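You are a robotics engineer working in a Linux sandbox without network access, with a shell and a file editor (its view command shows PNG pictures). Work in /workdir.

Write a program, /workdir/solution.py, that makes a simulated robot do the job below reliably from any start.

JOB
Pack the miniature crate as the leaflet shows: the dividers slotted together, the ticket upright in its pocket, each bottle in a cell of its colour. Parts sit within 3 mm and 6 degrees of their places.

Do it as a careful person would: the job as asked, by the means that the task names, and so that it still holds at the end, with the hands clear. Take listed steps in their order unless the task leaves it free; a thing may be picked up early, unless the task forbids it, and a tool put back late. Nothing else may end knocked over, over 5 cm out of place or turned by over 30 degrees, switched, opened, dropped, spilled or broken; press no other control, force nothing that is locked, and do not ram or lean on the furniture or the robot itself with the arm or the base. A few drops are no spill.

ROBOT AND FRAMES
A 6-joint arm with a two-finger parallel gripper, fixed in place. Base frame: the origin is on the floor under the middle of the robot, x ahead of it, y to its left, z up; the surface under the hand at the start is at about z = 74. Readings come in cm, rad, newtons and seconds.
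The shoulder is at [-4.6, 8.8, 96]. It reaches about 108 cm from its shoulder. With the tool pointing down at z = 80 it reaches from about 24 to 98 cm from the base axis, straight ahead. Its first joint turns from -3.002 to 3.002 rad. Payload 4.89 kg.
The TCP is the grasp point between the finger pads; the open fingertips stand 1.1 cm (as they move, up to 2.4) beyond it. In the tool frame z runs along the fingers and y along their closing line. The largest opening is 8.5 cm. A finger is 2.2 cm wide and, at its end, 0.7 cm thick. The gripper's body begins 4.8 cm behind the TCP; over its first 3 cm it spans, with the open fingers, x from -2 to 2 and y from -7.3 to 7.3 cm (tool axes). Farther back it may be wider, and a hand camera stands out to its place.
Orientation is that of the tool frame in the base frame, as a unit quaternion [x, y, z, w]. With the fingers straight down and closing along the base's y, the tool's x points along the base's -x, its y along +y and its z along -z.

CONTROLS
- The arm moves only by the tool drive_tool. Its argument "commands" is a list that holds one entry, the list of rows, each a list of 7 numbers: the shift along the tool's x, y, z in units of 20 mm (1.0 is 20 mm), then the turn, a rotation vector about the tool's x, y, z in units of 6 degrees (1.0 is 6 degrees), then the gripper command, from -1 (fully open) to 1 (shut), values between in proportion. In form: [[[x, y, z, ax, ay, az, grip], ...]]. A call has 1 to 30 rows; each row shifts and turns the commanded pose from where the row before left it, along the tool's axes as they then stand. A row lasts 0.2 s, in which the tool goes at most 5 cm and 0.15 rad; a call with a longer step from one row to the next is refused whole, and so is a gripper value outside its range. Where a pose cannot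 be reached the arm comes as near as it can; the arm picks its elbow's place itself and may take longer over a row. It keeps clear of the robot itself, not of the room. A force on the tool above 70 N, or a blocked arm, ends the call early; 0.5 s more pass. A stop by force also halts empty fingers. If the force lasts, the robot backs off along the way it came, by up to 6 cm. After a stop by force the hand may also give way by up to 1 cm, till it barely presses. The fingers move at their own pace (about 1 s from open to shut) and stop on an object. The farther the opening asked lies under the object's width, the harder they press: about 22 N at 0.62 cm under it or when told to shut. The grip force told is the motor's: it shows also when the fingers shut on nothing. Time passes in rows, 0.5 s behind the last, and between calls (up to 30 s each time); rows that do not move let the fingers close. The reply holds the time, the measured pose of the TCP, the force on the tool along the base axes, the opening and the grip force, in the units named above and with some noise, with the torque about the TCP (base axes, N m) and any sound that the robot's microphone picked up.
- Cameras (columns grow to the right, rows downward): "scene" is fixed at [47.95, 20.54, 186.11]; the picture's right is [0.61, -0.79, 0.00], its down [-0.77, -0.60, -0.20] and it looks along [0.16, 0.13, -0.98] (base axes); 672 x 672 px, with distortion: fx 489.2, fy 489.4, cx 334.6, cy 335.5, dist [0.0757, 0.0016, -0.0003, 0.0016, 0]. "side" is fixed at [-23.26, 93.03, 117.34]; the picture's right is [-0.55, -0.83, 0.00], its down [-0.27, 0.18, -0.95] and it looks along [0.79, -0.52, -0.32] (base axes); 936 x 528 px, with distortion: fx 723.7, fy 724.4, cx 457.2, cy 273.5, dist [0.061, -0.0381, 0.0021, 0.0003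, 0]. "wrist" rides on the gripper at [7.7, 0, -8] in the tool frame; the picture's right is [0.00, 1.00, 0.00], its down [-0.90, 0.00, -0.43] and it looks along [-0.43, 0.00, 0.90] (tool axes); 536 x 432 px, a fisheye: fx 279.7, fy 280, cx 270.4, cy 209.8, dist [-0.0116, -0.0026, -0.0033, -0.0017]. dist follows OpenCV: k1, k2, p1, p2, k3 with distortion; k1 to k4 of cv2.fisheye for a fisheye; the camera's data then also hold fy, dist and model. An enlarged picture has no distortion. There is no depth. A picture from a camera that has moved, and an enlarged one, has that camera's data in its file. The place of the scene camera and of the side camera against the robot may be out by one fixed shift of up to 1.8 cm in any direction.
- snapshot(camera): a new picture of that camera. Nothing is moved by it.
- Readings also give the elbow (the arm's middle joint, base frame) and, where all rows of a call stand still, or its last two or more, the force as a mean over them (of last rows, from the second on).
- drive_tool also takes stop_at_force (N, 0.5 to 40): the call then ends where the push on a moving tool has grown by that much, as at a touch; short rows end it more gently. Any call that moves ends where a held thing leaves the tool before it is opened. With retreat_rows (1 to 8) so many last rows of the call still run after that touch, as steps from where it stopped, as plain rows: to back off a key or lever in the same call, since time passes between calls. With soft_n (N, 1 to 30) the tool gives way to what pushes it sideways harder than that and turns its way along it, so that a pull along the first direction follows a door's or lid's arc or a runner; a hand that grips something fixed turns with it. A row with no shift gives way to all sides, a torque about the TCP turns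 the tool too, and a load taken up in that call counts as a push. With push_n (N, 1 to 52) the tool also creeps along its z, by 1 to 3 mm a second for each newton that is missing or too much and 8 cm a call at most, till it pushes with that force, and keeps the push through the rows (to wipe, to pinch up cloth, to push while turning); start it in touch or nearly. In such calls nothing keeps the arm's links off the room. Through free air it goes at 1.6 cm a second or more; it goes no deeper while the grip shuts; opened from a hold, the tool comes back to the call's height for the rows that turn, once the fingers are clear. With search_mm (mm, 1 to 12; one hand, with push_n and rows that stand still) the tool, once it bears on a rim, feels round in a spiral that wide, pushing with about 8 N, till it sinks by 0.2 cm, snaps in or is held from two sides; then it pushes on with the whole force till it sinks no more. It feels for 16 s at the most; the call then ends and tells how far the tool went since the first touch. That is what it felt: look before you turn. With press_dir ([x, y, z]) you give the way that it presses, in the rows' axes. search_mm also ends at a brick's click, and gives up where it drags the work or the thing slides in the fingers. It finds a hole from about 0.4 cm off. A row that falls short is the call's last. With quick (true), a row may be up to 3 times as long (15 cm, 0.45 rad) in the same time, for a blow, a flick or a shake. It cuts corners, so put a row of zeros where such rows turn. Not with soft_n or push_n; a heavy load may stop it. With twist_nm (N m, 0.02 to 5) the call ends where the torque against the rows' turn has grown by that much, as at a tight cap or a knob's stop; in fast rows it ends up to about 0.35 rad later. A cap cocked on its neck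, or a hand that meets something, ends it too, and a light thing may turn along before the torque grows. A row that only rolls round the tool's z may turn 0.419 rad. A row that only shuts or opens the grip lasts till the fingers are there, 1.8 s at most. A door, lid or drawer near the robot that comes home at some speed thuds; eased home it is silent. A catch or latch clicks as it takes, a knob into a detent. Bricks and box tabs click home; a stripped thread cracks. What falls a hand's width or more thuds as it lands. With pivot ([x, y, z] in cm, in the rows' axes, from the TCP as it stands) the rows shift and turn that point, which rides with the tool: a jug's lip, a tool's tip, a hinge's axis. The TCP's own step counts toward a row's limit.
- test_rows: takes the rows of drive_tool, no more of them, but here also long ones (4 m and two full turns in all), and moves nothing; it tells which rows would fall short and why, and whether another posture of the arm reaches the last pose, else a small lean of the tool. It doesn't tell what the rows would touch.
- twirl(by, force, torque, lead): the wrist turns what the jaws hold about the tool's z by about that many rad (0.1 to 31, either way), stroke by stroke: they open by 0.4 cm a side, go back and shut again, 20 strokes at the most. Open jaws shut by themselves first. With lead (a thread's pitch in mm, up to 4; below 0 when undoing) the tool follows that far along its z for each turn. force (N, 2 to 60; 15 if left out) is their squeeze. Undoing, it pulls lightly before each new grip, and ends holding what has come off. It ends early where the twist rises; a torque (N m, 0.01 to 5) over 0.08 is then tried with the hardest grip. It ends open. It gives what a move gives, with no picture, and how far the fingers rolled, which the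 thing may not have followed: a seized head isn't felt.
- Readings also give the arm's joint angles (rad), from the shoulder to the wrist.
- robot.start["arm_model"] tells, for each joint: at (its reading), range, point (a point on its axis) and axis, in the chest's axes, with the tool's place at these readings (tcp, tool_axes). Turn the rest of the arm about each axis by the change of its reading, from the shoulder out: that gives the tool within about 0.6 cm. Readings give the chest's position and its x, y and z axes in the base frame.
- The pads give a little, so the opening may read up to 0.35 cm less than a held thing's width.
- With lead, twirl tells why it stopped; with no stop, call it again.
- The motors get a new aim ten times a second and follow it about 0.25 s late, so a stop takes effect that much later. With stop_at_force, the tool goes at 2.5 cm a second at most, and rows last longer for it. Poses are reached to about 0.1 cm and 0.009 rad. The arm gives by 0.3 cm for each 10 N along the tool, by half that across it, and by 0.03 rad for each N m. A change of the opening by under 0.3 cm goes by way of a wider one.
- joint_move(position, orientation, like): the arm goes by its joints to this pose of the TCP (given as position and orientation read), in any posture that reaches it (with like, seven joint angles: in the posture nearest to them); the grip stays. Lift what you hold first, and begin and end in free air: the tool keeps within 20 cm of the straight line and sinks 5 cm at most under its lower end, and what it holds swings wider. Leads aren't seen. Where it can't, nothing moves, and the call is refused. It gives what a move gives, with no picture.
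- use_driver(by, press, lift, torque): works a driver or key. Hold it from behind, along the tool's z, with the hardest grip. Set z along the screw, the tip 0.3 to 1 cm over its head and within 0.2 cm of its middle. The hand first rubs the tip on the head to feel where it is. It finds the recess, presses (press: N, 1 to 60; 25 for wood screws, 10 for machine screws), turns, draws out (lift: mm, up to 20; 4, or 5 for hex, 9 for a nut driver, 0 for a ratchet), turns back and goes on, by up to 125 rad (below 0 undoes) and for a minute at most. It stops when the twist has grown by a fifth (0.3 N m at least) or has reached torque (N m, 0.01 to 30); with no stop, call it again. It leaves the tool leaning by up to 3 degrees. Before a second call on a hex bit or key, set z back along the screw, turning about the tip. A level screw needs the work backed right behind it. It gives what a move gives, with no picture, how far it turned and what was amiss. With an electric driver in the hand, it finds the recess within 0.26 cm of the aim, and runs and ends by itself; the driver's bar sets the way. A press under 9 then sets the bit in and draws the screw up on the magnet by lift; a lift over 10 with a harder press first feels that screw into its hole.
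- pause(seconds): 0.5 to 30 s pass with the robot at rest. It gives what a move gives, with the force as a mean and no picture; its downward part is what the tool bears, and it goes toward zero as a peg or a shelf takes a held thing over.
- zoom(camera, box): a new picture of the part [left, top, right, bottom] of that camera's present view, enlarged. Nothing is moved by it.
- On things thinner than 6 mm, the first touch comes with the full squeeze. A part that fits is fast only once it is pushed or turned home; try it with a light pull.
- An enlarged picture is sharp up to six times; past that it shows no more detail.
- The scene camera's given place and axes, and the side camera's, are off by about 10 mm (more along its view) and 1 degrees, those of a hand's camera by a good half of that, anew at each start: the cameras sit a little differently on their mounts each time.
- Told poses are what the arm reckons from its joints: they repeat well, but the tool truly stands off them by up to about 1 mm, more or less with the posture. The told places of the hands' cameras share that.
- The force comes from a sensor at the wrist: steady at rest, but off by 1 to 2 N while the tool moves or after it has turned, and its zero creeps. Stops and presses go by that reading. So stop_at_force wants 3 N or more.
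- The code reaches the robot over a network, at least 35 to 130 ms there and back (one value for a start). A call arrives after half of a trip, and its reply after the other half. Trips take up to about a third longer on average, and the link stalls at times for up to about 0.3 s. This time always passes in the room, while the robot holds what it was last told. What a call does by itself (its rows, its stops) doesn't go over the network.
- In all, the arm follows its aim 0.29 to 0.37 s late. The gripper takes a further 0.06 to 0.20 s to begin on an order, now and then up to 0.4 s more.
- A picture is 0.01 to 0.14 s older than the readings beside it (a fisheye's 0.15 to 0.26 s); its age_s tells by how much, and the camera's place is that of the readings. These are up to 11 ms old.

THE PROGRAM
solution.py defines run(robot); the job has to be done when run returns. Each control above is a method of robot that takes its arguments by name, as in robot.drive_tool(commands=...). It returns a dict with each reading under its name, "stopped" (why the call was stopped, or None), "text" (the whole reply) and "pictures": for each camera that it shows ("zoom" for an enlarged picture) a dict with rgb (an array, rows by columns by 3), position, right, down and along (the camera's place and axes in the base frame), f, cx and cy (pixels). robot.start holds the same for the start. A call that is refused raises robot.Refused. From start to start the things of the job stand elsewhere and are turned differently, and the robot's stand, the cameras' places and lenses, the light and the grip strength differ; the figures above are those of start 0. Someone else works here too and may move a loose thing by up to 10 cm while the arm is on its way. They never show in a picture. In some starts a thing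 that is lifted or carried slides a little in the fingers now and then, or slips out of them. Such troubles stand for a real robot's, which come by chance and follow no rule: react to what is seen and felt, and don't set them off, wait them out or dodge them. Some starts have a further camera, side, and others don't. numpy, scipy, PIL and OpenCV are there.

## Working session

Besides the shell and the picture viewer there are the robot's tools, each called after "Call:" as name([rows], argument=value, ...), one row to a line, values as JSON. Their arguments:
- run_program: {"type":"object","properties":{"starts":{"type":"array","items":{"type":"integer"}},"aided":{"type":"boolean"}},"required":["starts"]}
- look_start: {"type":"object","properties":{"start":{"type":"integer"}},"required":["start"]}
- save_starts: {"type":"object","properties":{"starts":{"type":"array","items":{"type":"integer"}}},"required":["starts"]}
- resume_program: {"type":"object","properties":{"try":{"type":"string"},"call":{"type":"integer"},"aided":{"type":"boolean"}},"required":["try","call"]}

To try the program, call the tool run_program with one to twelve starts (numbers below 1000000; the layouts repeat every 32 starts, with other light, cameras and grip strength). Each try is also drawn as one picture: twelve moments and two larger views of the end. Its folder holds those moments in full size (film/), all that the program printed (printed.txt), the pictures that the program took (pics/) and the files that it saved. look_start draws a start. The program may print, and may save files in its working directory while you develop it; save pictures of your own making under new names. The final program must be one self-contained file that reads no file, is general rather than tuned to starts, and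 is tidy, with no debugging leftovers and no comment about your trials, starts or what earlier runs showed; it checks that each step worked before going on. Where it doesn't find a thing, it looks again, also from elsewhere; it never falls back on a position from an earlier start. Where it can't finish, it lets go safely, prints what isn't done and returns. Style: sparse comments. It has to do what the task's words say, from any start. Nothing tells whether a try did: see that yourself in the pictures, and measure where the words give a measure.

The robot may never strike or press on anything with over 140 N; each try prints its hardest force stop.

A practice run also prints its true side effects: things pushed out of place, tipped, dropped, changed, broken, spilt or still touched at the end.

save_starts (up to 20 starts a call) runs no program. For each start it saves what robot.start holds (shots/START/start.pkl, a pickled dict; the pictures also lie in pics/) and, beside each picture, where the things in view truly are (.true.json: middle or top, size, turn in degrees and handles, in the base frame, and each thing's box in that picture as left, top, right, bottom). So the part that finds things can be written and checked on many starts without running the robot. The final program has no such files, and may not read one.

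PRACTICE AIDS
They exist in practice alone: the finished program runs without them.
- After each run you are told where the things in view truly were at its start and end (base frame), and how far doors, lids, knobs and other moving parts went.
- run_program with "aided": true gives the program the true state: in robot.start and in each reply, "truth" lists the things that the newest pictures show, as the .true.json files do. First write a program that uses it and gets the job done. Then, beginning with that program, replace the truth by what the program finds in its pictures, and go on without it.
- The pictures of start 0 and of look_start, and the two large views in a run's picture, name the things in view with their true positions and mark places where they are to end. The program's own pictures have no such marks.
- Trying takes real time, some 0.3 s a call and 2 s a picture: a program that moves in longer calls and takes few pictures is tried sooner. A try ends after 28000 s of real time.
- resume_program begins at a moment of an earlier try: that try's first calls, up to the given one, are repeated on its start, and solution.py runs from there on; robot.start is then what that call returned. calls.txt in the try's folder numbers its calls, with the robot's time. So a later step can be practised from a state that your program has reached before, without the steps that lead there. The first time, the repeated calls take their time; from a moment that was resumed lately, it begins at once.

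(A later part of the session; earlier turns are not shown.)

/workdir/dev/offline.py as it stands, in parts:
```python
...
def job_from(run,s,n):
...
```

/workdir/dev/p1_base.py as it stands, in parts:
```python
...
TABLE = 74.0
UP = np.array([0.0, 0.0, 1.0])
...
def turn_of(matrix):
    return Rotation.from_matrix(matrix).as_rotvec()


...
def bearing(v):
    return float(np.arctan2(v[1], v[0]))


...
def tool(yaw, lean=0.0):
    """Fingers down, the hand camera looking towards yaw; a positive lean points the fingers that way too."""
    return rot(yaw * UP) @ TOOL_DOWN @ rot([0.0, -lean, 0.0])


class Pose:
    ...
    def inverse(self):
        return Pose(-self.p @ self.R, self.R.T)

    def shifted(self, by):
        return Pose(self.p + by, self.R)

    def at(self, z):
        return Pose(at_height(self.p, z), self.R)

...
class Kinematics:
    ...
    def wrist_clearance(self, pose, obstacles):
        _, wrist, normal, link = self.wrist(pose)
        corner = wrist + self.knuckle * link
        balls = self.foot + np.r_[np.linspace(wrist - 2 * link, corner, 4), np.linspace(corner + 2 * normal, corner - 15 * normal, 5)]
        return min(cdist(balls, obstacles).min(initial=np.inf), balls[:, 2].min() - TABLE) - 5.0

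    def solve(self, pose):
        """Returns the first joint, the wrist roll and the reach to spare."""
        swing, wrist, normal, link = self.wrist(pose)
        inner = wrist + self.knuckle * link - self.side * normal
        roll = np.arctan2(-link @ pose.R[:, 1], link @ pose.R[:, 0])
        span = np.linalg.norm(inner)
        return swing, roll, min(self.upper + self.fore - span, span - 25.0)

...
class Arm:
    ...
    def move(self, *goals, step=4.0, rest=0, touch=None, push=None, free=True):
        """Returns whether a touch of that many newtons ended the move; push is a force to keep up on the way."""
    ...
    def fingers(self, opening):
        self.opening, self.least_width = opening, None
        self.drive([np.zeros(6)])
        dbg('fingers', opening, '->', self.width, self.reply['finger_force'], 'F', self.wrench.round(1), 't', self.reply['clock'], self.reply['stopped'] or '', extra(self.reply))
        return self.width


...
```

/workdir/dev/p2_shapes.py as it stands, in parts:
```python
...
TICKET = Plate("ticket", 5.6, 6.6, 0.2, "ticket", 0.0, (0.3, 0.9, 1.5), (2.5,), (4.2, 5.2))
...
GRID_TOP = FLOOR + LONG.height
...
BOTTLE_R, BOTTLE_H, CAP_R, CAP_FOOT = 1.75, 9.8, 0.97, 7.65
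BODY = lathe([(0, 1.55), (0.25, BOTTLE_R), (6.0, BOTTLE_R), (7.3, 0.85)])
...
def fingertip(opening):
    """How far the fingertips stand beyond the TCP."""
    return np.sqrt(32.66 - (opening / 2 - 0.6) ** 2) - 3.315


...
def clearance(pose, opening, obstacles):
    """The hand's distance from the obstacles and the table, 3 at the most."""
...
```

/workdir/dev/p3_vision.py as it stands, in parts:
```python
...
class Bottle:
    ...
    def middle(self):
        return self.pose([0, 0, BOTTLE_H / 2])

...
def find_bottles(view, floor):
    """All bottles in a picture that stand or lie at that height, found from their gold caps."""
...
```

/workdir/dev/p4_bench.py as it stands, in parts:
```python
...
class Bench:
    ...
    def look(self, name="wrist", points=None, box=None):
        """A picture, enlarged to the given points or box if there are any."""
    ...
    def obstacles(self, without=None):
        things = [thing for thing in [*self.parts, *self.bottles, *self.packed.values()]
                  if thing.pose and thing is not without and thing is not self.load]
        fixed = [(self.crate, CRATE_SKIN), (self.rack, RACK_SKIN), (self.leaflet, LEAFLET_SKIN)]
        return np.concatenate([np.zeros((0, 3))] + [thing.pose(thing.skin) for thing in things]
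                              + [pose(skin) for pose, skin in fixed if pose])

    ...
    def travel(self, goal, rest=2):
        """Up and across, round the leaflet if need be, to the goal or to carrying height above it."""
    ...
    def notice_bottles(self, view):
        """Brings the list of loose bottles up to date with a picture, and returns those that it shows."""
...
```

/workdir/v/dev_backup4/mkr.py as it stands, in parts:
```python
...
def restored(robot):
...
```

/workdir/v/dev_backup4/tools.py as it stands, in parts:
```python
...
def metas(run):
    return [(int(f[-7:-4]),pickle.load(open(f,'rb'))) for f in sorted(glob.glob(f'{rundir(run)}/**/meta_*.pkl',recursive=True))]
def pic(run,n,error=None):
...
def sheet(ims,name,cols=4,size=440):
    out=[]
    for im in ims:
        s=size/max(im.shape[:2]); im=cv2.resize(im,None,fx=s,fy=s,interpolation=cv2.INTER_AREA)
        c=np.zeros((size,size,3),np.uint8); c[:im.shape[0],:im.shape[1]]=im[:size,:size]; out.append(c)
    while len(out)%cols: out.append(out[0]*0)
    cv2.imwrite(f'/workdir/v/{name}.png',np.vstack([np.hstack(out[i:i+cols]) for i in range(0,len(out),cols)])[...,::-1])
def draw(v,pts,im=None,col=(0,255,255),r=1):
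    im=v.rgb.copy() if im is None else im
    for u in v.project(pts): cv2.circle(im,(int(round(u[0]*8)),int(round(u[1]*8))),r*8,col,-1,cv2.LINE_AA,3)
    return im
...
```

```bash
cd /workdir/runs; grep -n "" 021_start6/log.txt | sed -n '/NOTE INJECT/,$p' | grep "truth batch\|fingers 4.8\|find_plate\|stopped in row" | cut -c1-150 | head -30; grep "pic .* fallen" 021_start6/log.txt | sed -n '5,9p'; sed -n '586,600p' 021_start14/log.txt | cut -c1-220
```

```text
386:find_plate 17.9 [30.54, 59.98, 74.25, 1.11, -0.03, 1.59] [ 0.   -0.17 -0.06 -0.03 -0.   -0.03] 0.92 306
389:    truth batch ticket [30.5, 60.1, 74.1] off [0.01 0.09 0.02] yaw -117.0 tilt 90
395:move [30.49 60.01 75.85] miss [-0.05  0.03  0.72] [ 0.001 -0.002 -0.003] F [ 0.   0.2  0.5  1.  -3.  -2. ] w 0.0 26.6 t 353.9 stopped in row 13: t
416:find_plate 19.8 [29.72, 58.37, 74.12, 1.11, -0.0, 1.55] [-0.01 -0.06 -0.03  0.02 -0.   -0.01] 0.97 326
419:    truth batch ticket [29.7, 58.4, 74.1] off [0.01 0.02 0.05] yaw -117.0 tilt 90
445:move [29.69 58.38 75.31] miss [-0.03 -0.04  0.49] [-0.002 -0.001  0.002] F [-0.3 -0.5  1.3  3.   0.   0. ] w 6.53 0.0 t 393.4 stopped in row 12: t
447:fingers 4.8999999999999995 -> 4.96 0.8 F [-0.6 -0.8  4.8  1.   2.   0. ] t 396.1  
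469:find_plate 19.6 [29.68, 58.35, 74.14, 1.1, -0.02, 1.55] [ 0.   -0.09 -0.01  0.02  0.   -0.02] 0.95 322
472:    truth batch ticket [29.7, 58.4, 74.1] off [0.03 0.04 0.05] yaw -117.0 tilt 90
498:move [29.67 58.37 75.31] miss [ 0.01 -0.01  0.49] [-0.004 -0.001  0.002] F [-0.6 -0.9  1.3  3.  -4.  -1. ] w 6.53 0.1 t 435.7 stopped in row 13: t
500:fingers 4.8999999999999995 -> 4.96 1.1 F [-0.4 -0.6  4.9  4.   0.  -1. ] t 438.3  
522:find_plate 19.8 [29.72, 58.41, 74.11, 1.11, -0.0, 1.55] [-0.01 -0.05 -0.01  0.02 -0.01 -0.  ] 0.95 320
525:    truth batch ticket [29.7, 58.4, 74.1] off [-0.   -0.    0.04] yaw -117.0 tilt 90
551:move [29.7  58.4  75.31] miss [ 0.04 -0.04  0.46] [ 0.002 -0.001 -0.001] F [-0.1  0.3  0.5 -2.  -1.   0. ] w 6.53 0.0 t 477.5 stopped in row 12: t
553:fingers 4.8999999999999995 -> 4.96 0.6 F [-0.5 -0.5  5.8 -3.   1.   0. ] t 480.9  
575:find_plate 19.9 [29.69, 58.31, 74.13, 1.11, -0.02, 1.54] [ 0.02 -0.06 -0.02  0.03 -0.   -0.02] 0.95 321
578:    truth batch ticket [29.7, 58.4, 74.1] off [0.01 0.06 0.04] yaw -117.0 tilt 90
604:move [29.68 58.34 75.32] miss [0.04 0.02 0.45] [-0.001 -0.001 -0.004] F [0.7 0.  0.8 5.  2.  1. ] w 6.53 0.2 t 520.7 stopped in row 13: the force 
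606:fingers 4.8999999999999995 -> 4.96 1.9 F [-0.6 -1.1  4.9 -2.   2.   0. ] t 523.3  
628:find_plate 19.3 [29.71, 58.37, 74.11, 1.11, -0.02, 1.55] [ 0.01 -0.03 -0.02  0.02 -0.   -0.02] 0.96 327
631:    truth batch ticket [29.7, 58.4, 74.1] off [0.   0.01 0.02] yaw -117.0 tilt 90
657:move [29.7  58.39 75.34] miss [-0.02  0.04  0.46] [-0.002 -0.003  0.001] F [-0.4 -0.5  0.9  3.  -2.   2. ] w 6.53 0.1 t 562.6 stopped in row 13: t
659:fingers 4.8999999999999995 -> 4.96 1.1 F [-0.2 -0.1  4.6  1.  -1.   1. ] t 565.3  
681:find_plate 19.4 [29.77, 58.42, 74.15, 1.11, -0.01, 1.55] [-0.01 -0.08 -0.04  0.02 -0.   -0.01] 0.96 322
684:    truth batch ticket [29.7, 58.5, 74.1] off [-0.03  0.07  0.03] yaw -117.0 tilt 90
710:move [29.73 58.43 75.32] miss [0.   0.01 0.46] [-0.002 -0.003 -0.003] F [ 0.3  0.5  0.7 -5.   6.  -1. ] w 6.53 0.0 t 605.0 stopped in row 13: the 
712:fingers 4.8999999999999995 -> 4.93 0.1 F [-0.4 -0.5  4.9 -5.   3.  -2. ] t 608.1 stopped in row 1: the held thing left the tool; the commanded pos
734:find_plate 19.9 [29.77, 58.44, 74.15, 1.11, -0.01, 1.56] [-0.01 -0.08 -0.03  0.01 -0.   -0.  ] 0.96 329
737:    truth batch ticket [29.7, 58.5, 74.1] off [-0.05  0.06  0.03] yaw -117.0 tilt 90
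763:move [29.74 58.44 75.33] miss [-0.    0.03  0.45] [-0.     0.001  0.   ] F [ 0.1  0.   0.8  2.   1.  -2. ] w 6.53 0.0 t 648.1 stopped in row 13: t
  pic 45 wrist fallen call 212
  pic 46 wrist fallen call 214
  pic 47 wrist fallen call 216
  pic 48 wrist fallen call 219
  pic 49 wrist fallen call 228
bottles seen 1 known 9 packed 4
fit 0.54 [ 0.   -1.06  0.09 -0.11  0.    0.  ] 0.52 moved [-0.5  0.5  0. ]
    truth round blue miniature [26.9, 45.4, 75.8] off [0.09 0.18 0.05] yaw 157.0 tilt 90
NOTE stand up 29.999999999999996 0 5.2
route 0 3.0
move [24.29 46.26 89.08] miss [-0.03 -0.02  0.02] [-0.004 -0.001 -0.001] F [ 2.2 -3.5  3.8 41.  38.   9. ] w 8.52 0.0 t 522.1   
move [26.8  45.2  87.76] miss [ 0.03 -0.04  0.01] [-0.002  0.003 -0.001] F [ 6.  -6.7  9.  29.  92.  47. ] w 8.52 0.0 t 526.6   
move [26.8  45.2  80.43] miss [ 0.06 -0.03 -0.01] [-0.002  0.003 -0.001] F [ 5.8 -7.4  9.2 36.  90.  48. ] w 5.24 0.0 t 528.4   
move [26.8  45.2  76.83] miss [-0.05  0.02  0.01] [-0.002  0.003 -0.001] F [-0.5 -0.2  0.6 -1.  -5.  -3. ] w 5.24 0.0 t 530.7  6 
fingers 0 -> 3.48 25.3 F [ 0.3  0.1  0.2  3.  10.   5. ] t 532.2   HELD round blue miniature [-0.38  0.08  1.12] tilt 90 z [73.3, 78.2]
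move [26.8  45.2  89.67] miss [-0.07  0.02 -0.05] [ 0.001  0.002 -0.   ] F [ 0.3  0.2 -0.9  0.   3.  -1. ] w 3.48 25.9 t 535.0    HELD round blue miniature [-0.36  0.09  1.09] tilt 90 z [86.0, 91.0]
  pic 62 scene bottle hover call 328
Traceback (most recent call last):
  File "solution.py", line 1855, in run
    step()
```

```bash
cd /workdir/dev; cat > x_pinch.py <<'E'
def ticket_truth(job):
    t = job.robot.last.get('truth'); t = t.get('things') if isinstance(t, dict) else t
    return [x for x in t if 'ticket' in x['name']][0]

def run(robot):
    job = restored(robot); arm = job.arm
    job.look()
    plate = TICKET; across = 5.6
    for squeeze, press, lean in [(0.7, 0.06, 0), (0.3, 0.06, 0), (0.4, 0.2, 0), (0.4, 0.4, 0), (0.4, -1, 0), (0.4, 0.06, 0.15), (0.4, 0.06, 0.4), (0.4, 0.2, 0.4), (0.4, 0.06, 0.7)]:
        t = ticket_truth(job)
        c = np.array(t['centre']); yaw = np.radians(t['yaw']) + (np.pi / 2 if across < 6 else 0)
        R = min((tool(yaw + k * np.pi, -lean) for k in (0, 1)), key=lambda R: abs(job.kin.solve(Pose(c, R))[1]))
        opening = across + 0.9
        grasp = Pose(c + (1.1 * np.sin(lean) - 0.1) * UP - fingertip(across) * R[:, 2], R)
        arm.opening = opening
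        if np.linalg.norm(turn_of(arm.aim.R.T @ R)) > 0.5: job.travel(grasp, rest=0)
        arm.move(grasp.shifted(1.2 * UP), step=1.5, rest=3)
        arm.move(grasp.shifted(-0.6 * UP), step=0.15, touch=6)
        z0 = arm.pose.p[2] - grasp.p[2]
        if press >= 0:
            arm.move(arm.aim.shifted(((fingertip(across) - fingertip(opening)) * np.cos(lean) - press) * UP), rest=1, free=False)
            arm.fingers(across - squeeze)
        else:
            arm.opening = across - squeeze
            arm.move(arm.aim, rest=5, push=6)
        w, f, F = arm.width, arm.reply['finger_force'], arm.wrench[2]
        z = arm.aim.p[2]
        job.look(); t1 = ticket_truth(job)
        try: arm.move(arm.aim.shifted(1.5 * UP), step=0.4, rest=2, free=False)
        except Mishap: print('  left')
        job.look()
        t2 = ticket_truth(job)
        print(squeeze, press, lean, 'touch', z0.round(2), 'w', w, f, 'Fz', F, 'then', arm.width, arm.reply['finger_force'], 'closing', (np.array(t1['centre']) - c).round(1), 'moved', (np.array(t2['centre']) - c).round(1), t2['tilt'])
        arm.move(arm.aim.at(z + 0.05 + max(0, press)), step=0.3, rest=1, free=False)
        arm.fingers(opening)
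        arm.move(arm.aim.shifted(2 * UP), step=1.0, rest=1)
        job.look()
E
python3 mkr.py 21 6 48 x_pinch.py
```

```text
resume at call 219
```

Call:
resume_program(try="021_start6", call=219, aided=true)

```text
start 6: the program ran to its end; ended at 511 s after 100 calls; force stops 0; side effects: none; picture: runs/022_start6/film.png
truly, at the start (base frame, cm): long divider middle [38.2, 80.1, 77.6], turned -27.0 degrees; long divider middle [40.0, 83.7, 77.6], turned -27.0 degrees; short divider middle [32.8, 69.4, 77.6], turned -27.0 degrees; short divider middle [34.6, 72.9, 77.6], turned -27.0 degrees; short divider middle [36.4, 76.5, 77.6], turned -27.0 degrees; batch ticket middle [31.1, 65.9, 77.9], turned -27.0 degrees; round red miniature middle [83.7, 45.9, 78.9], turned -117.0 degrees; round blue miniature middle [76.1, 35.0, 78.9], turned -1.0 degrees; round white miniature middle [80.6, 40.0, 78.9], turned -13.0 degrees; round red miniature middle [71.6, 54.9, 78.9], turned 11.0 degrees; round blue miniature middle [44.6, 40.2, 78.9], turned -161.0 degrees; round white miniature middle [71.1, 25.3, 78.9], turned -67.0 degrees; round red miniature middle [68.4, 31.2, 78.9], turned -133.0 degrees; round blue miniature middle [67.0, 49.6, 78.9], turned -93.0 degrees; round white miniature middle [53.5, 37.8, 78.9], turned 125.0 degrees; round red miniature middle [46.8, 33.4, 78.9], turned 73.0 degrees
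truly, at the end (base frame, cm): long divider middle [49.9, 54.1, 77.4], turned -45.0 degrees; long divider middle [52.8, 57.0, 77.4], turned -45.0 degrees; short divider middle [48.4, 58.4, 77.4], turned 45.0 degrees; short divider middle [54.2, 52.7, 77.4], turned -135.0 degrees; short divider middle [51.3, 55.5, 77.4], turned -135.0 degrees; batch ticket middle [29.5, 58.6, 74.1], turned -117.0 degrees; round red miniature middle [83.7, 45.9, 78.9], turned -117.0 degrees; round blue miniature middle [76.1, 35.0, 78.9], turned -1.0 degrees; round white miniature middle [80.6, 40.0, 78.9], turned -13.0 degrees; round red miniature middle [71.6, 54.9, 78.9], turned 11.0 degrees; round blue miniature middle [44.6, 40.2, 78.9], turned -161.0 degrees; round white miniature middle [71.1, 25.3, 78.9], turned -67.0 degrees; round red miniature middle [68.4, 31.2, 78.9], turned -133.0 degrees; round blue miniature middle [67.0, 49.6, 78.9], turned -93.0 degrees; round white miniature middle [53.5, 37.8, 78.9], turned 125.0 degrees; round red miniature middle [46.8, 33.4, 78.9], turned 73.0 degrees
0.7 0.06 0 touch -0.18 w 4.96 1.6 Fz 4.84 then 4.93 0.2 closing [0.  0.1 0. ] moved [0.  0.1 0. ] 90
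0.3 0.06 0 touch -0.18 w 5.38 1.5 Fz 3.35 then 5.31 0.2 closing [0. 0. 0.] moved [0. 0. 0.] 90
  left
0.4 0.2 0 touch -0.19 w 5.31 2.4 Fz 6.02 then 5.25 0.0 closing [0.1 0.  0. ] moved [0.1 0.  0. ] 90
  left
0.4 0.4 0 touch -0.16 w 5.25 5.3 Fz 11.22 then 5.47 0.0 closing [0. 0. 0.] moved [-0.1  0.   0. ] 90
  left
0.4 -1 0 touch -0.18 w 5.28 2.6 Fz 6.91 then 5.18 0.0 closing [0. 0. 0.] moved [0. 0. 0.] 90
0.4 0.06 0.15 touch -0.16 w 5.57 10.4 Fz 2.38 then 5.57 10.1 closing [0. 0. 0.] moved [ 0.  -0.1  1.3] 90
0.4 0.06 0.4 touch -0.18 w 5.57 11.3 Fz 2.97 then 5.57 10.5 closing [0. 0. 0.] moved [0.  0.  1.4] 90
0.4 0.2 0.4 touch -0.18 w 5.57 11.2 Fz 4.11 then 5.57 10.8 closing [0. 0. 0.] moved [-0.1  0.   1.2] 90
0.4 0.06 0.7 touch -0.14 w 5.6 11.7 Fz 1.72 then 5.6 11.9 closing [0. 0. 0.] moved [-0.1  0.   1.4] 90
```

```bash
cd /workdir/dev; grep "pic .* stray" ../runs/021_start10/log.txt | head -4;  cat > t15.py <<'E'
from offline import *
n=[n for n,m in metas((21,10)) if m['tag']=='stray' and m['name']=='wrist'][1]
v=pic((21,10),n); job=job_from(21,10,n)
fs=[f for f in find_bottles(v,TABLE+GRID_TOP) if not f.upright]
for f in fs: print(f.colour,f.score,f.middle.round(1),np.degrees(bearing(f.pose.R[:,2])), job.crate.inverse()(f.middle).round(1))
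w=pic((21,14),61); j2=job_from(21,14,61)
b=j2.notice_bottles(w)[0]; obs=j2.obstacles(b); yaw=bearing(b.pose.R[:,2]); print(b.middle,np.degrees(yaw))
for slant,flip in itertools.product(np.radians([45,52,38,30]),(0,1)):
    R = tool(yaw + flip * np.pi, slant if flip else -slant)
    depth = min(1.3, (BOTTLE_R - 0.3 - 1.1 * abs(np.sin(slant))) / np.cos(slant))
    grasp = Pose(b.pose([0, 0, 4.3]) - (fingertip(2 * BOTTLE_R) - depth) * R[:, 2], R)
    print(np.degrees(slant).round(),flip,np.round(j2.kin.solve(grasp),2),round(clearance(grasp,5.2,obs),2),round(j2.kin.wrist_clearance(grasp,obs),2))
sheet([draw(v,np.concatenate([f.pose(BODY) for f in fs])),w.rgb],'a',2,600)
E
python3 t15.py
```

```text
  pic 51 wrist stray call 281
  pic 66 wrist stray call 371
  pic 67 wrist stray call 374
  pic 68 wrist stray call 377
white 0.8365949 [45.  55.8 82.2] -50.00000000000001 [-4.7 -4.2  8.2]
white 0.50609756 [46.1 56.4 82.2] 10.0 [-4.4 -3.1  8.2]
white 0.5666072 [45.4 56.5 82.2] 70.0 [-4.9 -3.5  8.2]
[27.27452143 45.01046018 75.75      ] -120.00000000000001
45.0 0 [ 0.75  2.93 -0.95] 0.47 7.9
45.0 1 [ 0.75 -0.22 -0.95] 0.29 7.9
52.0 0 [ 0.73  2.94 -0.81] 0.45 4.76
52.0 1 [ 0.73 -0.2  -0.81] -1.31 4.76
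38.0 0 [ 0.77  2.92 -0.18] 0.49 10.84
38.0 1 [ 0.77 -0.22 -0.18] 0.49 10.84
30.0 0 [0.79 2.92 1.68] 0.51 13.91
30.0 1 [ 0.79 -0.22  1.68] 0.51 13.91
```

View /workdir/v/a.png

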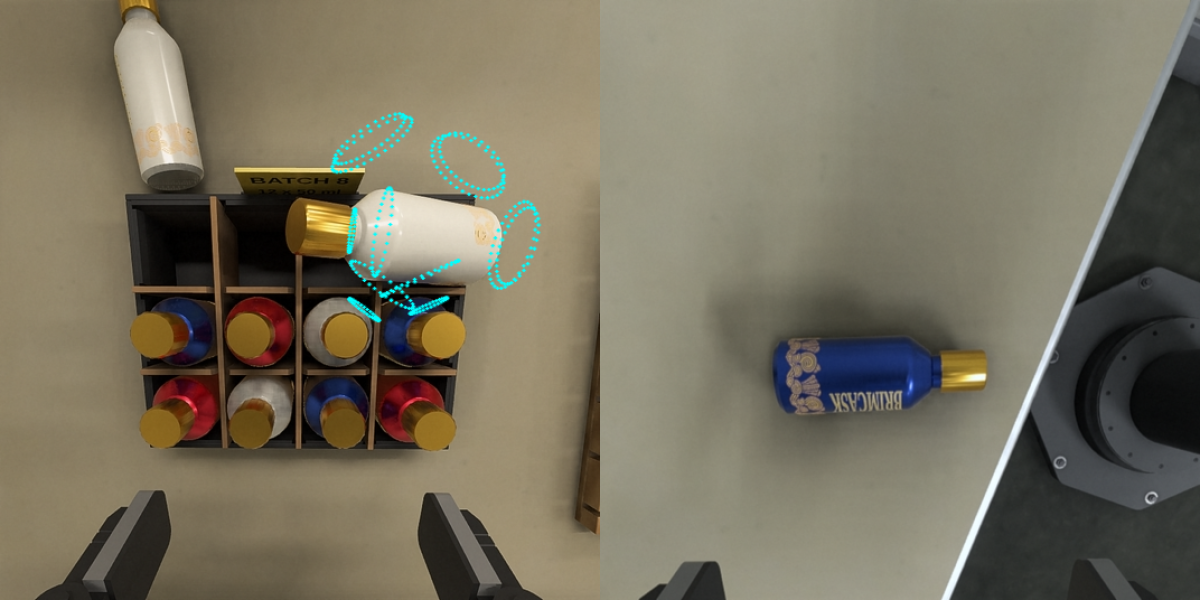

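```bash
cd /workdir/dev; wc -l p*.py; cat p1_base.py
```

```text
  336 p1_base.py
  106 p2_shapes.py
  436 p3_vision.py
  261 p4_bench.py
  485 p5_job.py
  238 p6_job.py
 1862 total
"""Packs the miniature crate: dividers, ticket, then twelve bottles, as the leaflet shows.

Lengths are in cm, angles in rad. A tool pose is a position and a rotation matrix in the base frame.
"""
import contextlib
import copy
import itertools

import cv2
import numpy as np
from scipy.spatial.distance import cdist
from scipy.spatial.transform import Rotation

TABLE = 74.0
UP = np.array([0.0, 0.0, 1.0])
TOOL_DOWN = np.diag([-1.0, 1.0, -1.0])
FULL_OPEN = 8.5
HAND_HEIGHT, CARRY_HEIGHT = TABLE + 11.3, TABLE + 12.8
HAND_CAMERA = np.array([7.7, 0.0, -8.0])


class Trouble(Exception):
    """A step that cannot be finished."""


class Mishap(Exception):
    """An attempt that went wrong and is worth making again."""


class Blocked(Mishap):
    """A place that the hand cannot get to."""


class Slipped(Mishap):
    """The held thing has left the fingers."""


def rot(vector):
    return cv2.Rodrigues(np.asarray(vector, float))[0]


def turn_of(matrix):
    return Rotation.from_matrix(matrix).as_rotvec()


def wrap(angle, period=2 * np.pi):
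    return (angle + period / 2) % period - period / 2


def unit(v):
    v = np.asarray(v, float)
    return v / (np.linalg.norm(v, axis=-1, keepdims=True) + 1e-12)


def heading(angle):
    return np.array([np.cos(angle), np.sin(angle), 0.0])


def bearing(v):
    return float(np.arctan2(v[1], v[0]))


def at_height(p, z):
    return np.array([p[0], p[1], z], float)


def flat_distance(a, b):
    return float(np.hypot(a[0] - b[0], a[1] - b[1]))


def tool(yaw, lean=0.0):
    """Fingers down, the hand camera looking towards yaw; a positive lean points the fingers that way too."""
    return rot(yaw * UP) @ TOOL_DOWN @ rot([0.0, -lean, 0.0])


class Pose:
    def __init__(self, p, R=None):
        self.p = np.array(p, float)
        self.R = np.eye(3) if R is None else np.array(R, float)

    def __call__(self, points):
        return np.asarray(points, float) @ self.R.T + self.p

    def __mul__(self, other):
        return Pose(self(other.p), self.R @ other.R)

    def inverse(self):
        return Pose(-self.p @ self.R, self.R.T)

    def shifted(self, by):
        return Pose(self.p + by, self.R)

    def at(self, z):
        return Pose(at_height(self.p, z), self.R)

    def nudged(self, x):
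        return self * Pose(x[:3], rot(x[3:6]))

    @property
    def yaw(self):
        return bearing(self.R[:, 0])


def standing(x, y, z, yaw):
    return Pose([x, y, z], rot(yaw * UP))


class Kinematics:
    """Closed-form joint angles of the arm, elbow up, to tell what is in reach."""

    def __init__(self, start):
        model = start["arm_model"]
        point, axis = np.array(model["point"]), np.array(model["axis"])
        chest = np.array(start["chest position"])
        self.foot = chest + point[0]
        normal = unit(axis[1])
        planar = lambda v: np.linalg.norm(v - (v @ normal) * normal)
        self.upper, self.fore = planar(point[3] - point[1]), planar(point[4] - point[3])
        wrist = point[5] + axis[5] * ((point[6] - point[5]) @ axis[5])
        self.side = (wrist - point[0]) @ normal
        self.knuckle = planar(wrist - point[4])
        self.hand = np.linalg.norm(np.array(model["tcp"]) - wrist)
        self.roll_limit = min(abs(np.array(model["range"][6])))

    def wrist(self, pose):
        """The first joint, the wrist's centre as seen from that joint, and the axes of the two joints before it."""
        wrist = pose.p - self.hand * pose.R[:, 2] - self.foot
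        swing = bearing(wrist) - np.arcsin(min(1.0, self.side / max(np.hypot(*wrist[:2]), 1e-6)))
        normal = heading(swing + np.pi / 2)
        return swing, wrist, normal, unit(np.cross(normal, pose.R[:, 2]))

    def wrist_clearance(self, pose, obstacles):
        _, wrist, normal, link = self.wrist(pose)
        corner = wrist + self.knuckle * link
        balls = self.foot + np.r_[np.linspace(wrist - 2 * link, corner, 4), np.linspace(corner + 2 * normal, corner - 15 * normal, 5)]
        return min(cdist(balls, obstacles).min(initial=np.inf), balls[:, 2].min() - TABLE) - 5.0

    def solve(self, pose):
        """Returns the first joint, the wrist roll and the reach to spare."""
        swing, wrist, normal, link = self.wrist(pose)
        inner = wrist + self.knuckle * link - self.side * normal
        roll = np.arctan2(-link @ pose.R[:, 1], link @ pose.R[:, 0])
        span = np.linalg.norm(inner)
        return swing, roll, min(self.upper + self.fore - span, span - 25.0)

    def reaches(self, *poses, spare=1.0):
        for pose in poses:
            _, roll, left = self.solve(pose)
            if left < spare or abs(roll) > self.roll_limit - 0.08:
                return False
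        return True

    def eased(self, pose):
        """The pose itself, or tilted outwards about the TCP just enough to come within reach."""
        axis = np.cross(unit(at_height(pose.p - self.foot, 0)), UP)
        for angle in np.arange(0, 0.9, 0.04):
            tilted = Pose(pose.p, rot(angle * axis) @ pose.R)
            if self.solve(tilted)[2] >= 1.2:
                return tilted
        return pose

    def split(self, pose):
        """An orientation as a tilt and a yaw, the yaw unwrapped as the wrist has to turn."""
        axis = np.cross(-UP, pose.R[:, 2])
        tilt = unit(axis) * np.arctan2(np.linalg.norm(axis), -pose.R[2, 2])
        yaw = bearing(-(rot(-tilt) @ pose.R)[:, 0])
        swing, roll, _ = self.solve(pose)
        return np.r_[tilt[:2], swing - roll + wrap(yaw - swing + roll)]


class Arm:
    """Absolute moves on top of drive_tool's relative rows."""

    def __init__(self, robot):
        self.robot = robot
        self.kin = Kinematics(robot.start)
        self.opening = FULL_OPEN
        self.least_width = None
        self.note(robot.start)
        self.aim = self.pose

    def note(self, reply):
        self.reply = reply
        self.pose = Pose(reply["position"], Rotation.from_quat(reply["orientation"]).as_matrix())
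        self.width = reply["width"]
        self.wrench = np.r_[reply.get("mean force", reply["wrist_force"]), np.array(reply["wrist_torque"]) * 100]
        return reply["stopped"]

    def drive(self, rows, **options):
        grip = float(np.clip(1 - 2 * self.opening / FULL_OPEN, -1, 1))
        try:
            return self.note(self.robot.drive_tool(commands=[[[*map(float, row), grip] for row in rows]], **options))
        except self.robot.Refused as refusal:
            return f"the move was refused ({refusal})"

    def path(self, goals, step, last=None):
        """Poses along straight legs through the goals, easing in and out of each leg."""
        poses, last = [], last or self.aim
        for goal in goals:
            a, b = self.kin.split(last), self.kin.split(goal)
            length = max(np.linalg.norm(goal.p - last.p) / step, np.linalg.norm(b - a) / 0.135)
            ramp = [0.3, 0.7] if length > 2 and step > 0.6 else []
            body = length - 2 * sum(ramp)
            count = int(max(1, np.ceil(body)))
            shares = np.array(ramp + [body / count + 1e-9] * count + ramp[::-1])
            for s in np.cumsum(shares) / shares.sum():
                c = a + s * (b - a)
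                poses.append(Pose(last.p + s * (goal.p - last.p), rot([c[0], c[1], 0.0]) @ tool(c[2])))
            last = goal
        return poses

    def move(self, *goals, step=4.0, rest=0, touch=None, push=None, free=True):
        """Returns whether a touch of that many newtons ended the move; push is a force to keep up on the way."""
        poses = self.path(goals, step)
        poses += poses[-1:] * rest
        for part in np.array_split(np.arange(len(poses)), int(np.ceil(len(poses) / 30))):
            rows, begin = [], self.aim
            for i in part:
                delta = self.aim.inverse() * poses[i]
                rows.append(np.r_[delta.p / 2, turn_of(delta.R) / np.radians(6)].round(6))
                self.aim = poses[i]
            stopped = self.drive(rows, **({"stop_at_force": touch} if touch else {"push_n": push} if push else {}))
            miss = self.aim.inverse() * self.pose
            dbg('move', np.round(self.aim.p, 2), 'miss', np.round(self.pose.p - self.aim.p, 2), np.round(turn_of(miss.R), 3), 'F', self.wrench.round(1), 'w', self.width, self.reply['finger_force'], 't', self.reply['clock'], (stopped or '')[:70], touch or '', extra(self.reply))
            touched = bool(stopped) and "row's line" in stopped
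            astray = np.linalg.norm(miss.p) > 1.5 or np.linalg.norm(turn_of(miss.R)) > 0.08
            if touched:
                way = unit(self.aim.p - begin.p)
                self.aim = self.aim.shifted(way * (way @ (self.pose.p - self.aim.p)))
            elif stopped or astray or push:
                self.aim = self.pose
            if self.least_width and (self.width < self.least_width or "left the tool" in (stopped or "")):
                self.least_width = None
                raise Slipped("it slipped out of the fingers")
            if touched:
                return True
            if stopped or astray:
                raise Mishap(stopped or "the arm fell short")
        if free and not touch:
            self.trust_reading()
        return False

    def trust_reading(self):
        """In free air the reading tells where the commanded pose has drifted to."""
        miss = self.aim.inverse() * self.pose
        self.aim = self.aim.nudged(np.r_[0.7 * miss.p, 0.5 * turn_of(miss.R)])

    def fingers(self, opening):
        self.opening, self.least_width = opening, None
        self.drive([np.zeros(6)])
        dbg('fingers', opening, '->', self.width, self.reply['finger_force'], 'F', self.wrench.round(1), 't', self.reply['clock'], self.reply['stopped'] or '', extra(self.reply))
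        return self.width


class View:
    """A picture with its camera."""

    def __init__(self, picture):
        self.rgb = picture["rgb"]
        axes = np.array([picture["right"], picture["down"], picture["along"]], float).T
        self.told = Pose(picture["position"], Rotation.from_matrix(axes).as_matrix())
        self.pose = self.told
        self.f = np.array([picture["f"], picture.get("fy", picture["f"])], float)
        self.c = np.array([picture["cx"], picture["cy"]], float)
        self.dist = np.array(picture.get("dist", np.zeros(5)), float)
        self.fisheye = picture.get("model") == "fisheye"

    def corrected(self, error):
        view = copy.copy(self)
        view.pose = self.told.nudged(error)
        return view

    def project(self, points):
        q = (np.asarray(points, float) - self.pose.p) @ self.pose.R
        k = self.dist
        if self.fisheye:
            r = np.hypot(q[..., 0], q[..., 1]) + 1e-9
            t = np.arctan2(r, q[..., 2])
            t2 = t * t
            xy = q[..., :2] * (t * (1 + t2 * (k[0] + t2 * (k[1] + t2 * (k[2] + t2 * k[3])))) / r)[..., None]
        else:
            xy = q[..., :2] / np.maximum(q[..., 2:], 1e-3)
            if k.any():
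                x, y = xy[..., 0], xy[..., 1]
                r2 = np.minimum(x * x + y * y, 1.5)
                gain = 1 + r2 * (k[0] + r2 * (k[1] + r2 * k[4]))
                xy = np.stack([x * gain + 2 * k[2] * x * y + k[3] * (r2 + 2 * x * x),
                               y * gain + k[2] * (r2 + 2 * y * y) + 2 * k[3] * x * y], -1)
        return xy * self.f + self.c

    def rays(self, pixels):
        pixels = np.asarray(pixels, float).reshape(-1, 1, 2)
        K = np.array([[self.f[0], 0, self.c[0]], [0, self.f[1], self.c[1]], [0, 0, 1]])
        if self.fisheye:
            xy = cv2.fisheye.undistortPoints(pixels, K, self.dist[:4])
        else:
            xy = cv2.undistortPoints(pixels, K, self.dist)
        return unit(np.c_[xy.reshape(-1, 2), np.ones(len(pixels))] @ self.pose.R.T)

    def on_plane(self, pixels, z):
        rays = self.rays(pixels)
        return self.pose.p + rays * ((z - self.pose.p[2]) / rays[:, 2])[:, None]

    def sees(self, points, border=2):
        pixels = self.project(points)
        size = np.array(self.rgb.shape[1::-1])
        inside = ((pixels >= border) & (pixels <= size - 1 - border)).all(-1)
        if self.fisheye:
            inside &= np.linalg.norm(pixels - self.c, axis=-1) < 0.52 * size[0]
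        return inside & ((np.asarray(points, float) - self.pose.p) @ self.pose.R[:, 2] > 0.5)


def sample(image, pixels):
    """Bilinear values of a float image at any array of pixels; NaN outside it."""
    flat = np.asarray(pixels, np.float32).reshape(-1, 2)
    grid = np.resize(flat, (len(flat) // 1024 + 1, 1024, 2))
    values = cv2.remap(image, grid, None, cv2.INTER_LINEAR, borderValue=(np.nan,) * 4)
    return values.reshape(-1, *image.shape[2:])[:len(flat)].reshape(np.shape(pixels)[:-1] + image.shape[2:])

#D
LOG = []
def dbg(*a):
    if not LOG: LOG.append(open('log.txt', 'w'))
    print(*a, file=LOG[0], flush=True)

def extra(reply):
    known = ('clock', 'position', 'orientation', 'wrist_', 'width', 'finger_force', 'joint', 'elbow', 'chest', 'mean force', 'stopped')
    out = ' | '.join(l for l in reply['text'].split('\n') if not l.startswith(known))
    things = reply.get('truth')
    things = things.get('things') if isinstance(things, dict) else things
    if things and reply['finger_force'] > 5:
        t = min(things, key=lambda t: np.linalg.norm(np.array(t['centre']) - reply['position']))
        R = Rotation.from_quat(reply['orientation']).as_matrix()
        out += ' HELD %s %s tilt %s z %s' % (t['name'], np.round((np.array(t['centre']) - reply['position']) @ R, 2), t['tilt'], t['foot_top_z'])
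    return out
#E
```

```bash
cd /workdir/dev; cat p2_shapes.py
```

```text
# Shapes. Convex pieces are given by their corners, obstacles by points on their skin.

def box(x, y, z):
    return np.array(list(itertools.product(x, y, z)), float)


def lathe(profile, sides=32):
    angle = np.arange(sides) * 2 * np.pi / sides
    return np.concatenate([np.c_[r * np.cos(angle), r * np.sin(angle), np.full(sides, z)] for z, r in profile])


def span(low, high, spacing=0.6):
    return np.linspace(low, high, int(np.ceil((high - low) / spacing)) + 1)


def fence(x, y, heights):
    return np.r_[box(span(-x, x), (-y, y), heights), box((-x, x), span(-y, y), heights)]


class Plate:
    """A divider or the ticket. Its origin is the middle of its top edge, with x along that edge.
    Its marks (slots or barcode) and the blank points beside them tell the top from the foot."""

    def __init__(self, name, length, height, thickness, tint, chamfer, marks, blank, depths):
        self.name, self.length, self.height, self.thickness, self.tint = name, length, height, thickness, tint
        a, b = length / 2, thickness / 2
        self.corners = np.r_[box((-a, a), (-b, b), (0, 2 * chamfer - height)),
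                             box((chamfer - a, a - chamfer), (-b, b), (-height,))]
        self.skin = box(span(-a, a), (-b, b), span(-height, 0, 0.75))
        self.narrow = min(length, height)
        self.middle, self.foot = np.array([0, 0, -height / 2]), np.array([0, 0, -height])
        self.upturned = Pose(self.foot, rot([0, np.pi, 0]))
        self.marks, self.blank = (box(np.r_[x, -np.array(x)], (0,), -span(*depths, 0.2)) for x in (marks, blank))

    def upper(self, depth):
        """The piece of it that lies within this depth of the top edge."""
        return [(np.maximum(self.corners, [-np.inf, -np.inf, -depth]), self.tint)]


LONG = Plate("long divider", 16.8, 6.0, 0.3, "wood", 0.3, (0, 4.1), (0.7, 3.4, 4.8), (0.7, 2.5))
SHORT = Plate("short divider", 12.7, 6.0, 0.3, "wood", 0.3, (2.05,), (1.35, 2.75), (3.5, 5.3))
TICKET = Plate("ticket", 5.6, 6.6, 0.2, "ticket", 0.0, (0.3, 0.9, 1.5), (2.5,), (4.2, 5.2))
HALF_TURN = standing(0, 0, 0, np.pi)

# The crate's origin is on the table under its middle; its pocket is on the -y side.
CRATE_HALF = np.array([8.74, 6.69])
RIM, FLOOR, PITCH, WALL = 5.35, 0.4, 4.1, 0.7
GRID_TOP = FLOOR + LONG.height
CRATE = box((-CRATE_HALF[0], CRATE_HALF[0]), (-CRATE_HALF[1], CRATE_HALF[1]), (0, RIM))
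POCKET_Y, POCKET_FLOOR, POCKET_TOP = -6.86, 1.4, 3.45
POCKET_LIP = box(span(-2.8, 2.8), (-7.15,), (POCKET_TOP,))
BRACKETS = box((-10.8, -9.8, 9.8, 10.8), (-6.6, -5.4, -4.2, 4.2, 5.4, 6.6), (0.7,))
CRATE_SKIN = np.r_[fence(*CRATE_HALF, (1.5, 3, 3.8, 4.6, RIM)), fence(*CRATE_HALF - WALL, (3.5, RIM)), POCKET_LIP, BRACKETS]
CELLS = [np.array([(column - 1.5) * PITCH, (1 - row) * PITCH, FLOOR]) for row in range(3) for column in range(4)]

# The rack's slots run along its x; the first holds the ticket.
RACK_HALF, RACK_FLOOR, RACK_TOP = (5.0, 11.6), 0.6, 2.2
RACK = box(*[(-half, half) for half in RACK_HALF], (0, RACK_TOP))
RACK_SKIN = np.r_[box(*[span(-half, half) for half in RACK_HALF], (RACK_TOP,)), fence(*RACK_HALF, (0.8, 1.5))]

# A bottle's origin is the middle of its foot.
BOTTLE_R, BOTTLE_H, CAP_R, CAP_FOOT = 1.75, 9.8, 0.97, 7.65
BODY = lathe([(0, 1.55), (0.25, BOTTLE_R), (6.0, BOTTLE_R), (7.3, 0.85)])
CAP = lathe([(CAP_FOOT, CAP_R), (BOTTLE_H, CAP_R)])
BOTTLE_SKIN = lathe([(z, BOTTLE_R) for z in span(0, 6, 1)] + [(6.7, 1.3)] + [(z, CAP_R) for z in span(7.4, BOTTLE_H)], 16)
BOTTLE_HULL = lathe([(0, 2.0), (6.5, 2.0), (BOTTLE_H + 0.2, 1.2)], 12)
COLOURS = ("red", "blue", "white")

# The leaflet's origin is the middle of the discs in its view from above; it leans back towards +y.
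LEAFLET_LEAN, DISC_PITCH, DISC_RISE = 0.52, 2.08, 4.8
LEAFLET_SKIN = box(span(-35, 8, 1.2), (0,), span(-DISC_RISE, 26, 1.2)) @ rot([-LEAFLET_LEAN, 0, 0]).T


def fingertip(opening):
    """How far the fingertips stand beyond the TCP."""
    return np.sqrt(32.66 - (opening / 2 - 0.6) ** 2) - 3.315


def hand_boxes(opening):
    """The half of the hand on the tool's +y side, as boxes: lowest and highest corner."""
    pad, tip = opening / 2, fingertip(opening)
    return np.array([[(-1.1, pad, tip - 0.8), (1.1, pad + 0.75, tip)],
                     [(-1.1, pad, tip - 3.9), (1.1, pad + 1.35, tip - 0.8)],
                     [(-1.9, pad, -4.8), (1.9, pad + 3.05, tip - 3.9)],
                     [(-2.0, -1, -9.5), (2.0, 6.4 + opening / 9, -4.8)],
                     [(-4.0, -1, -21), (4.0, 4.2, -7.5)],
                     [(3.0, -1, -12.5), (10.4, 1.6, -7.0)],
                     [(-6.5, -1, -32), (6.5, 6.5, -21)]])


def hand_pieces(opening):
    return [box(*corners.T) * [1, side, 1] for corners in hand_boxes(opening) for side in (1, -1)]


def clearance(pose, opening, obstacles):
    """The hand's distance from the obstacles and the table, 3 at the most."""
    local = pose.inverse()(obstacles)
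    local = local[(abs(local - [2, 0, -14]) < [12, 11, 20]).all(1)]
    local[:, 1] = abs(local[:, 1])
    boxes = hand_boxes(opening)
    gaps = np.maximum(boxes[:, None, 0] - local, local - boxes[:, None, 1]).max(2)
    upward = pose.R[2] * [1, -np.sign(pose.R[2, 1]), 1]
    lowest = pose.p[2] + (boxes * upward).min(1).sum(1).min()
    return min(gaps.min(initial=3.0), lowest - TABLE)
```

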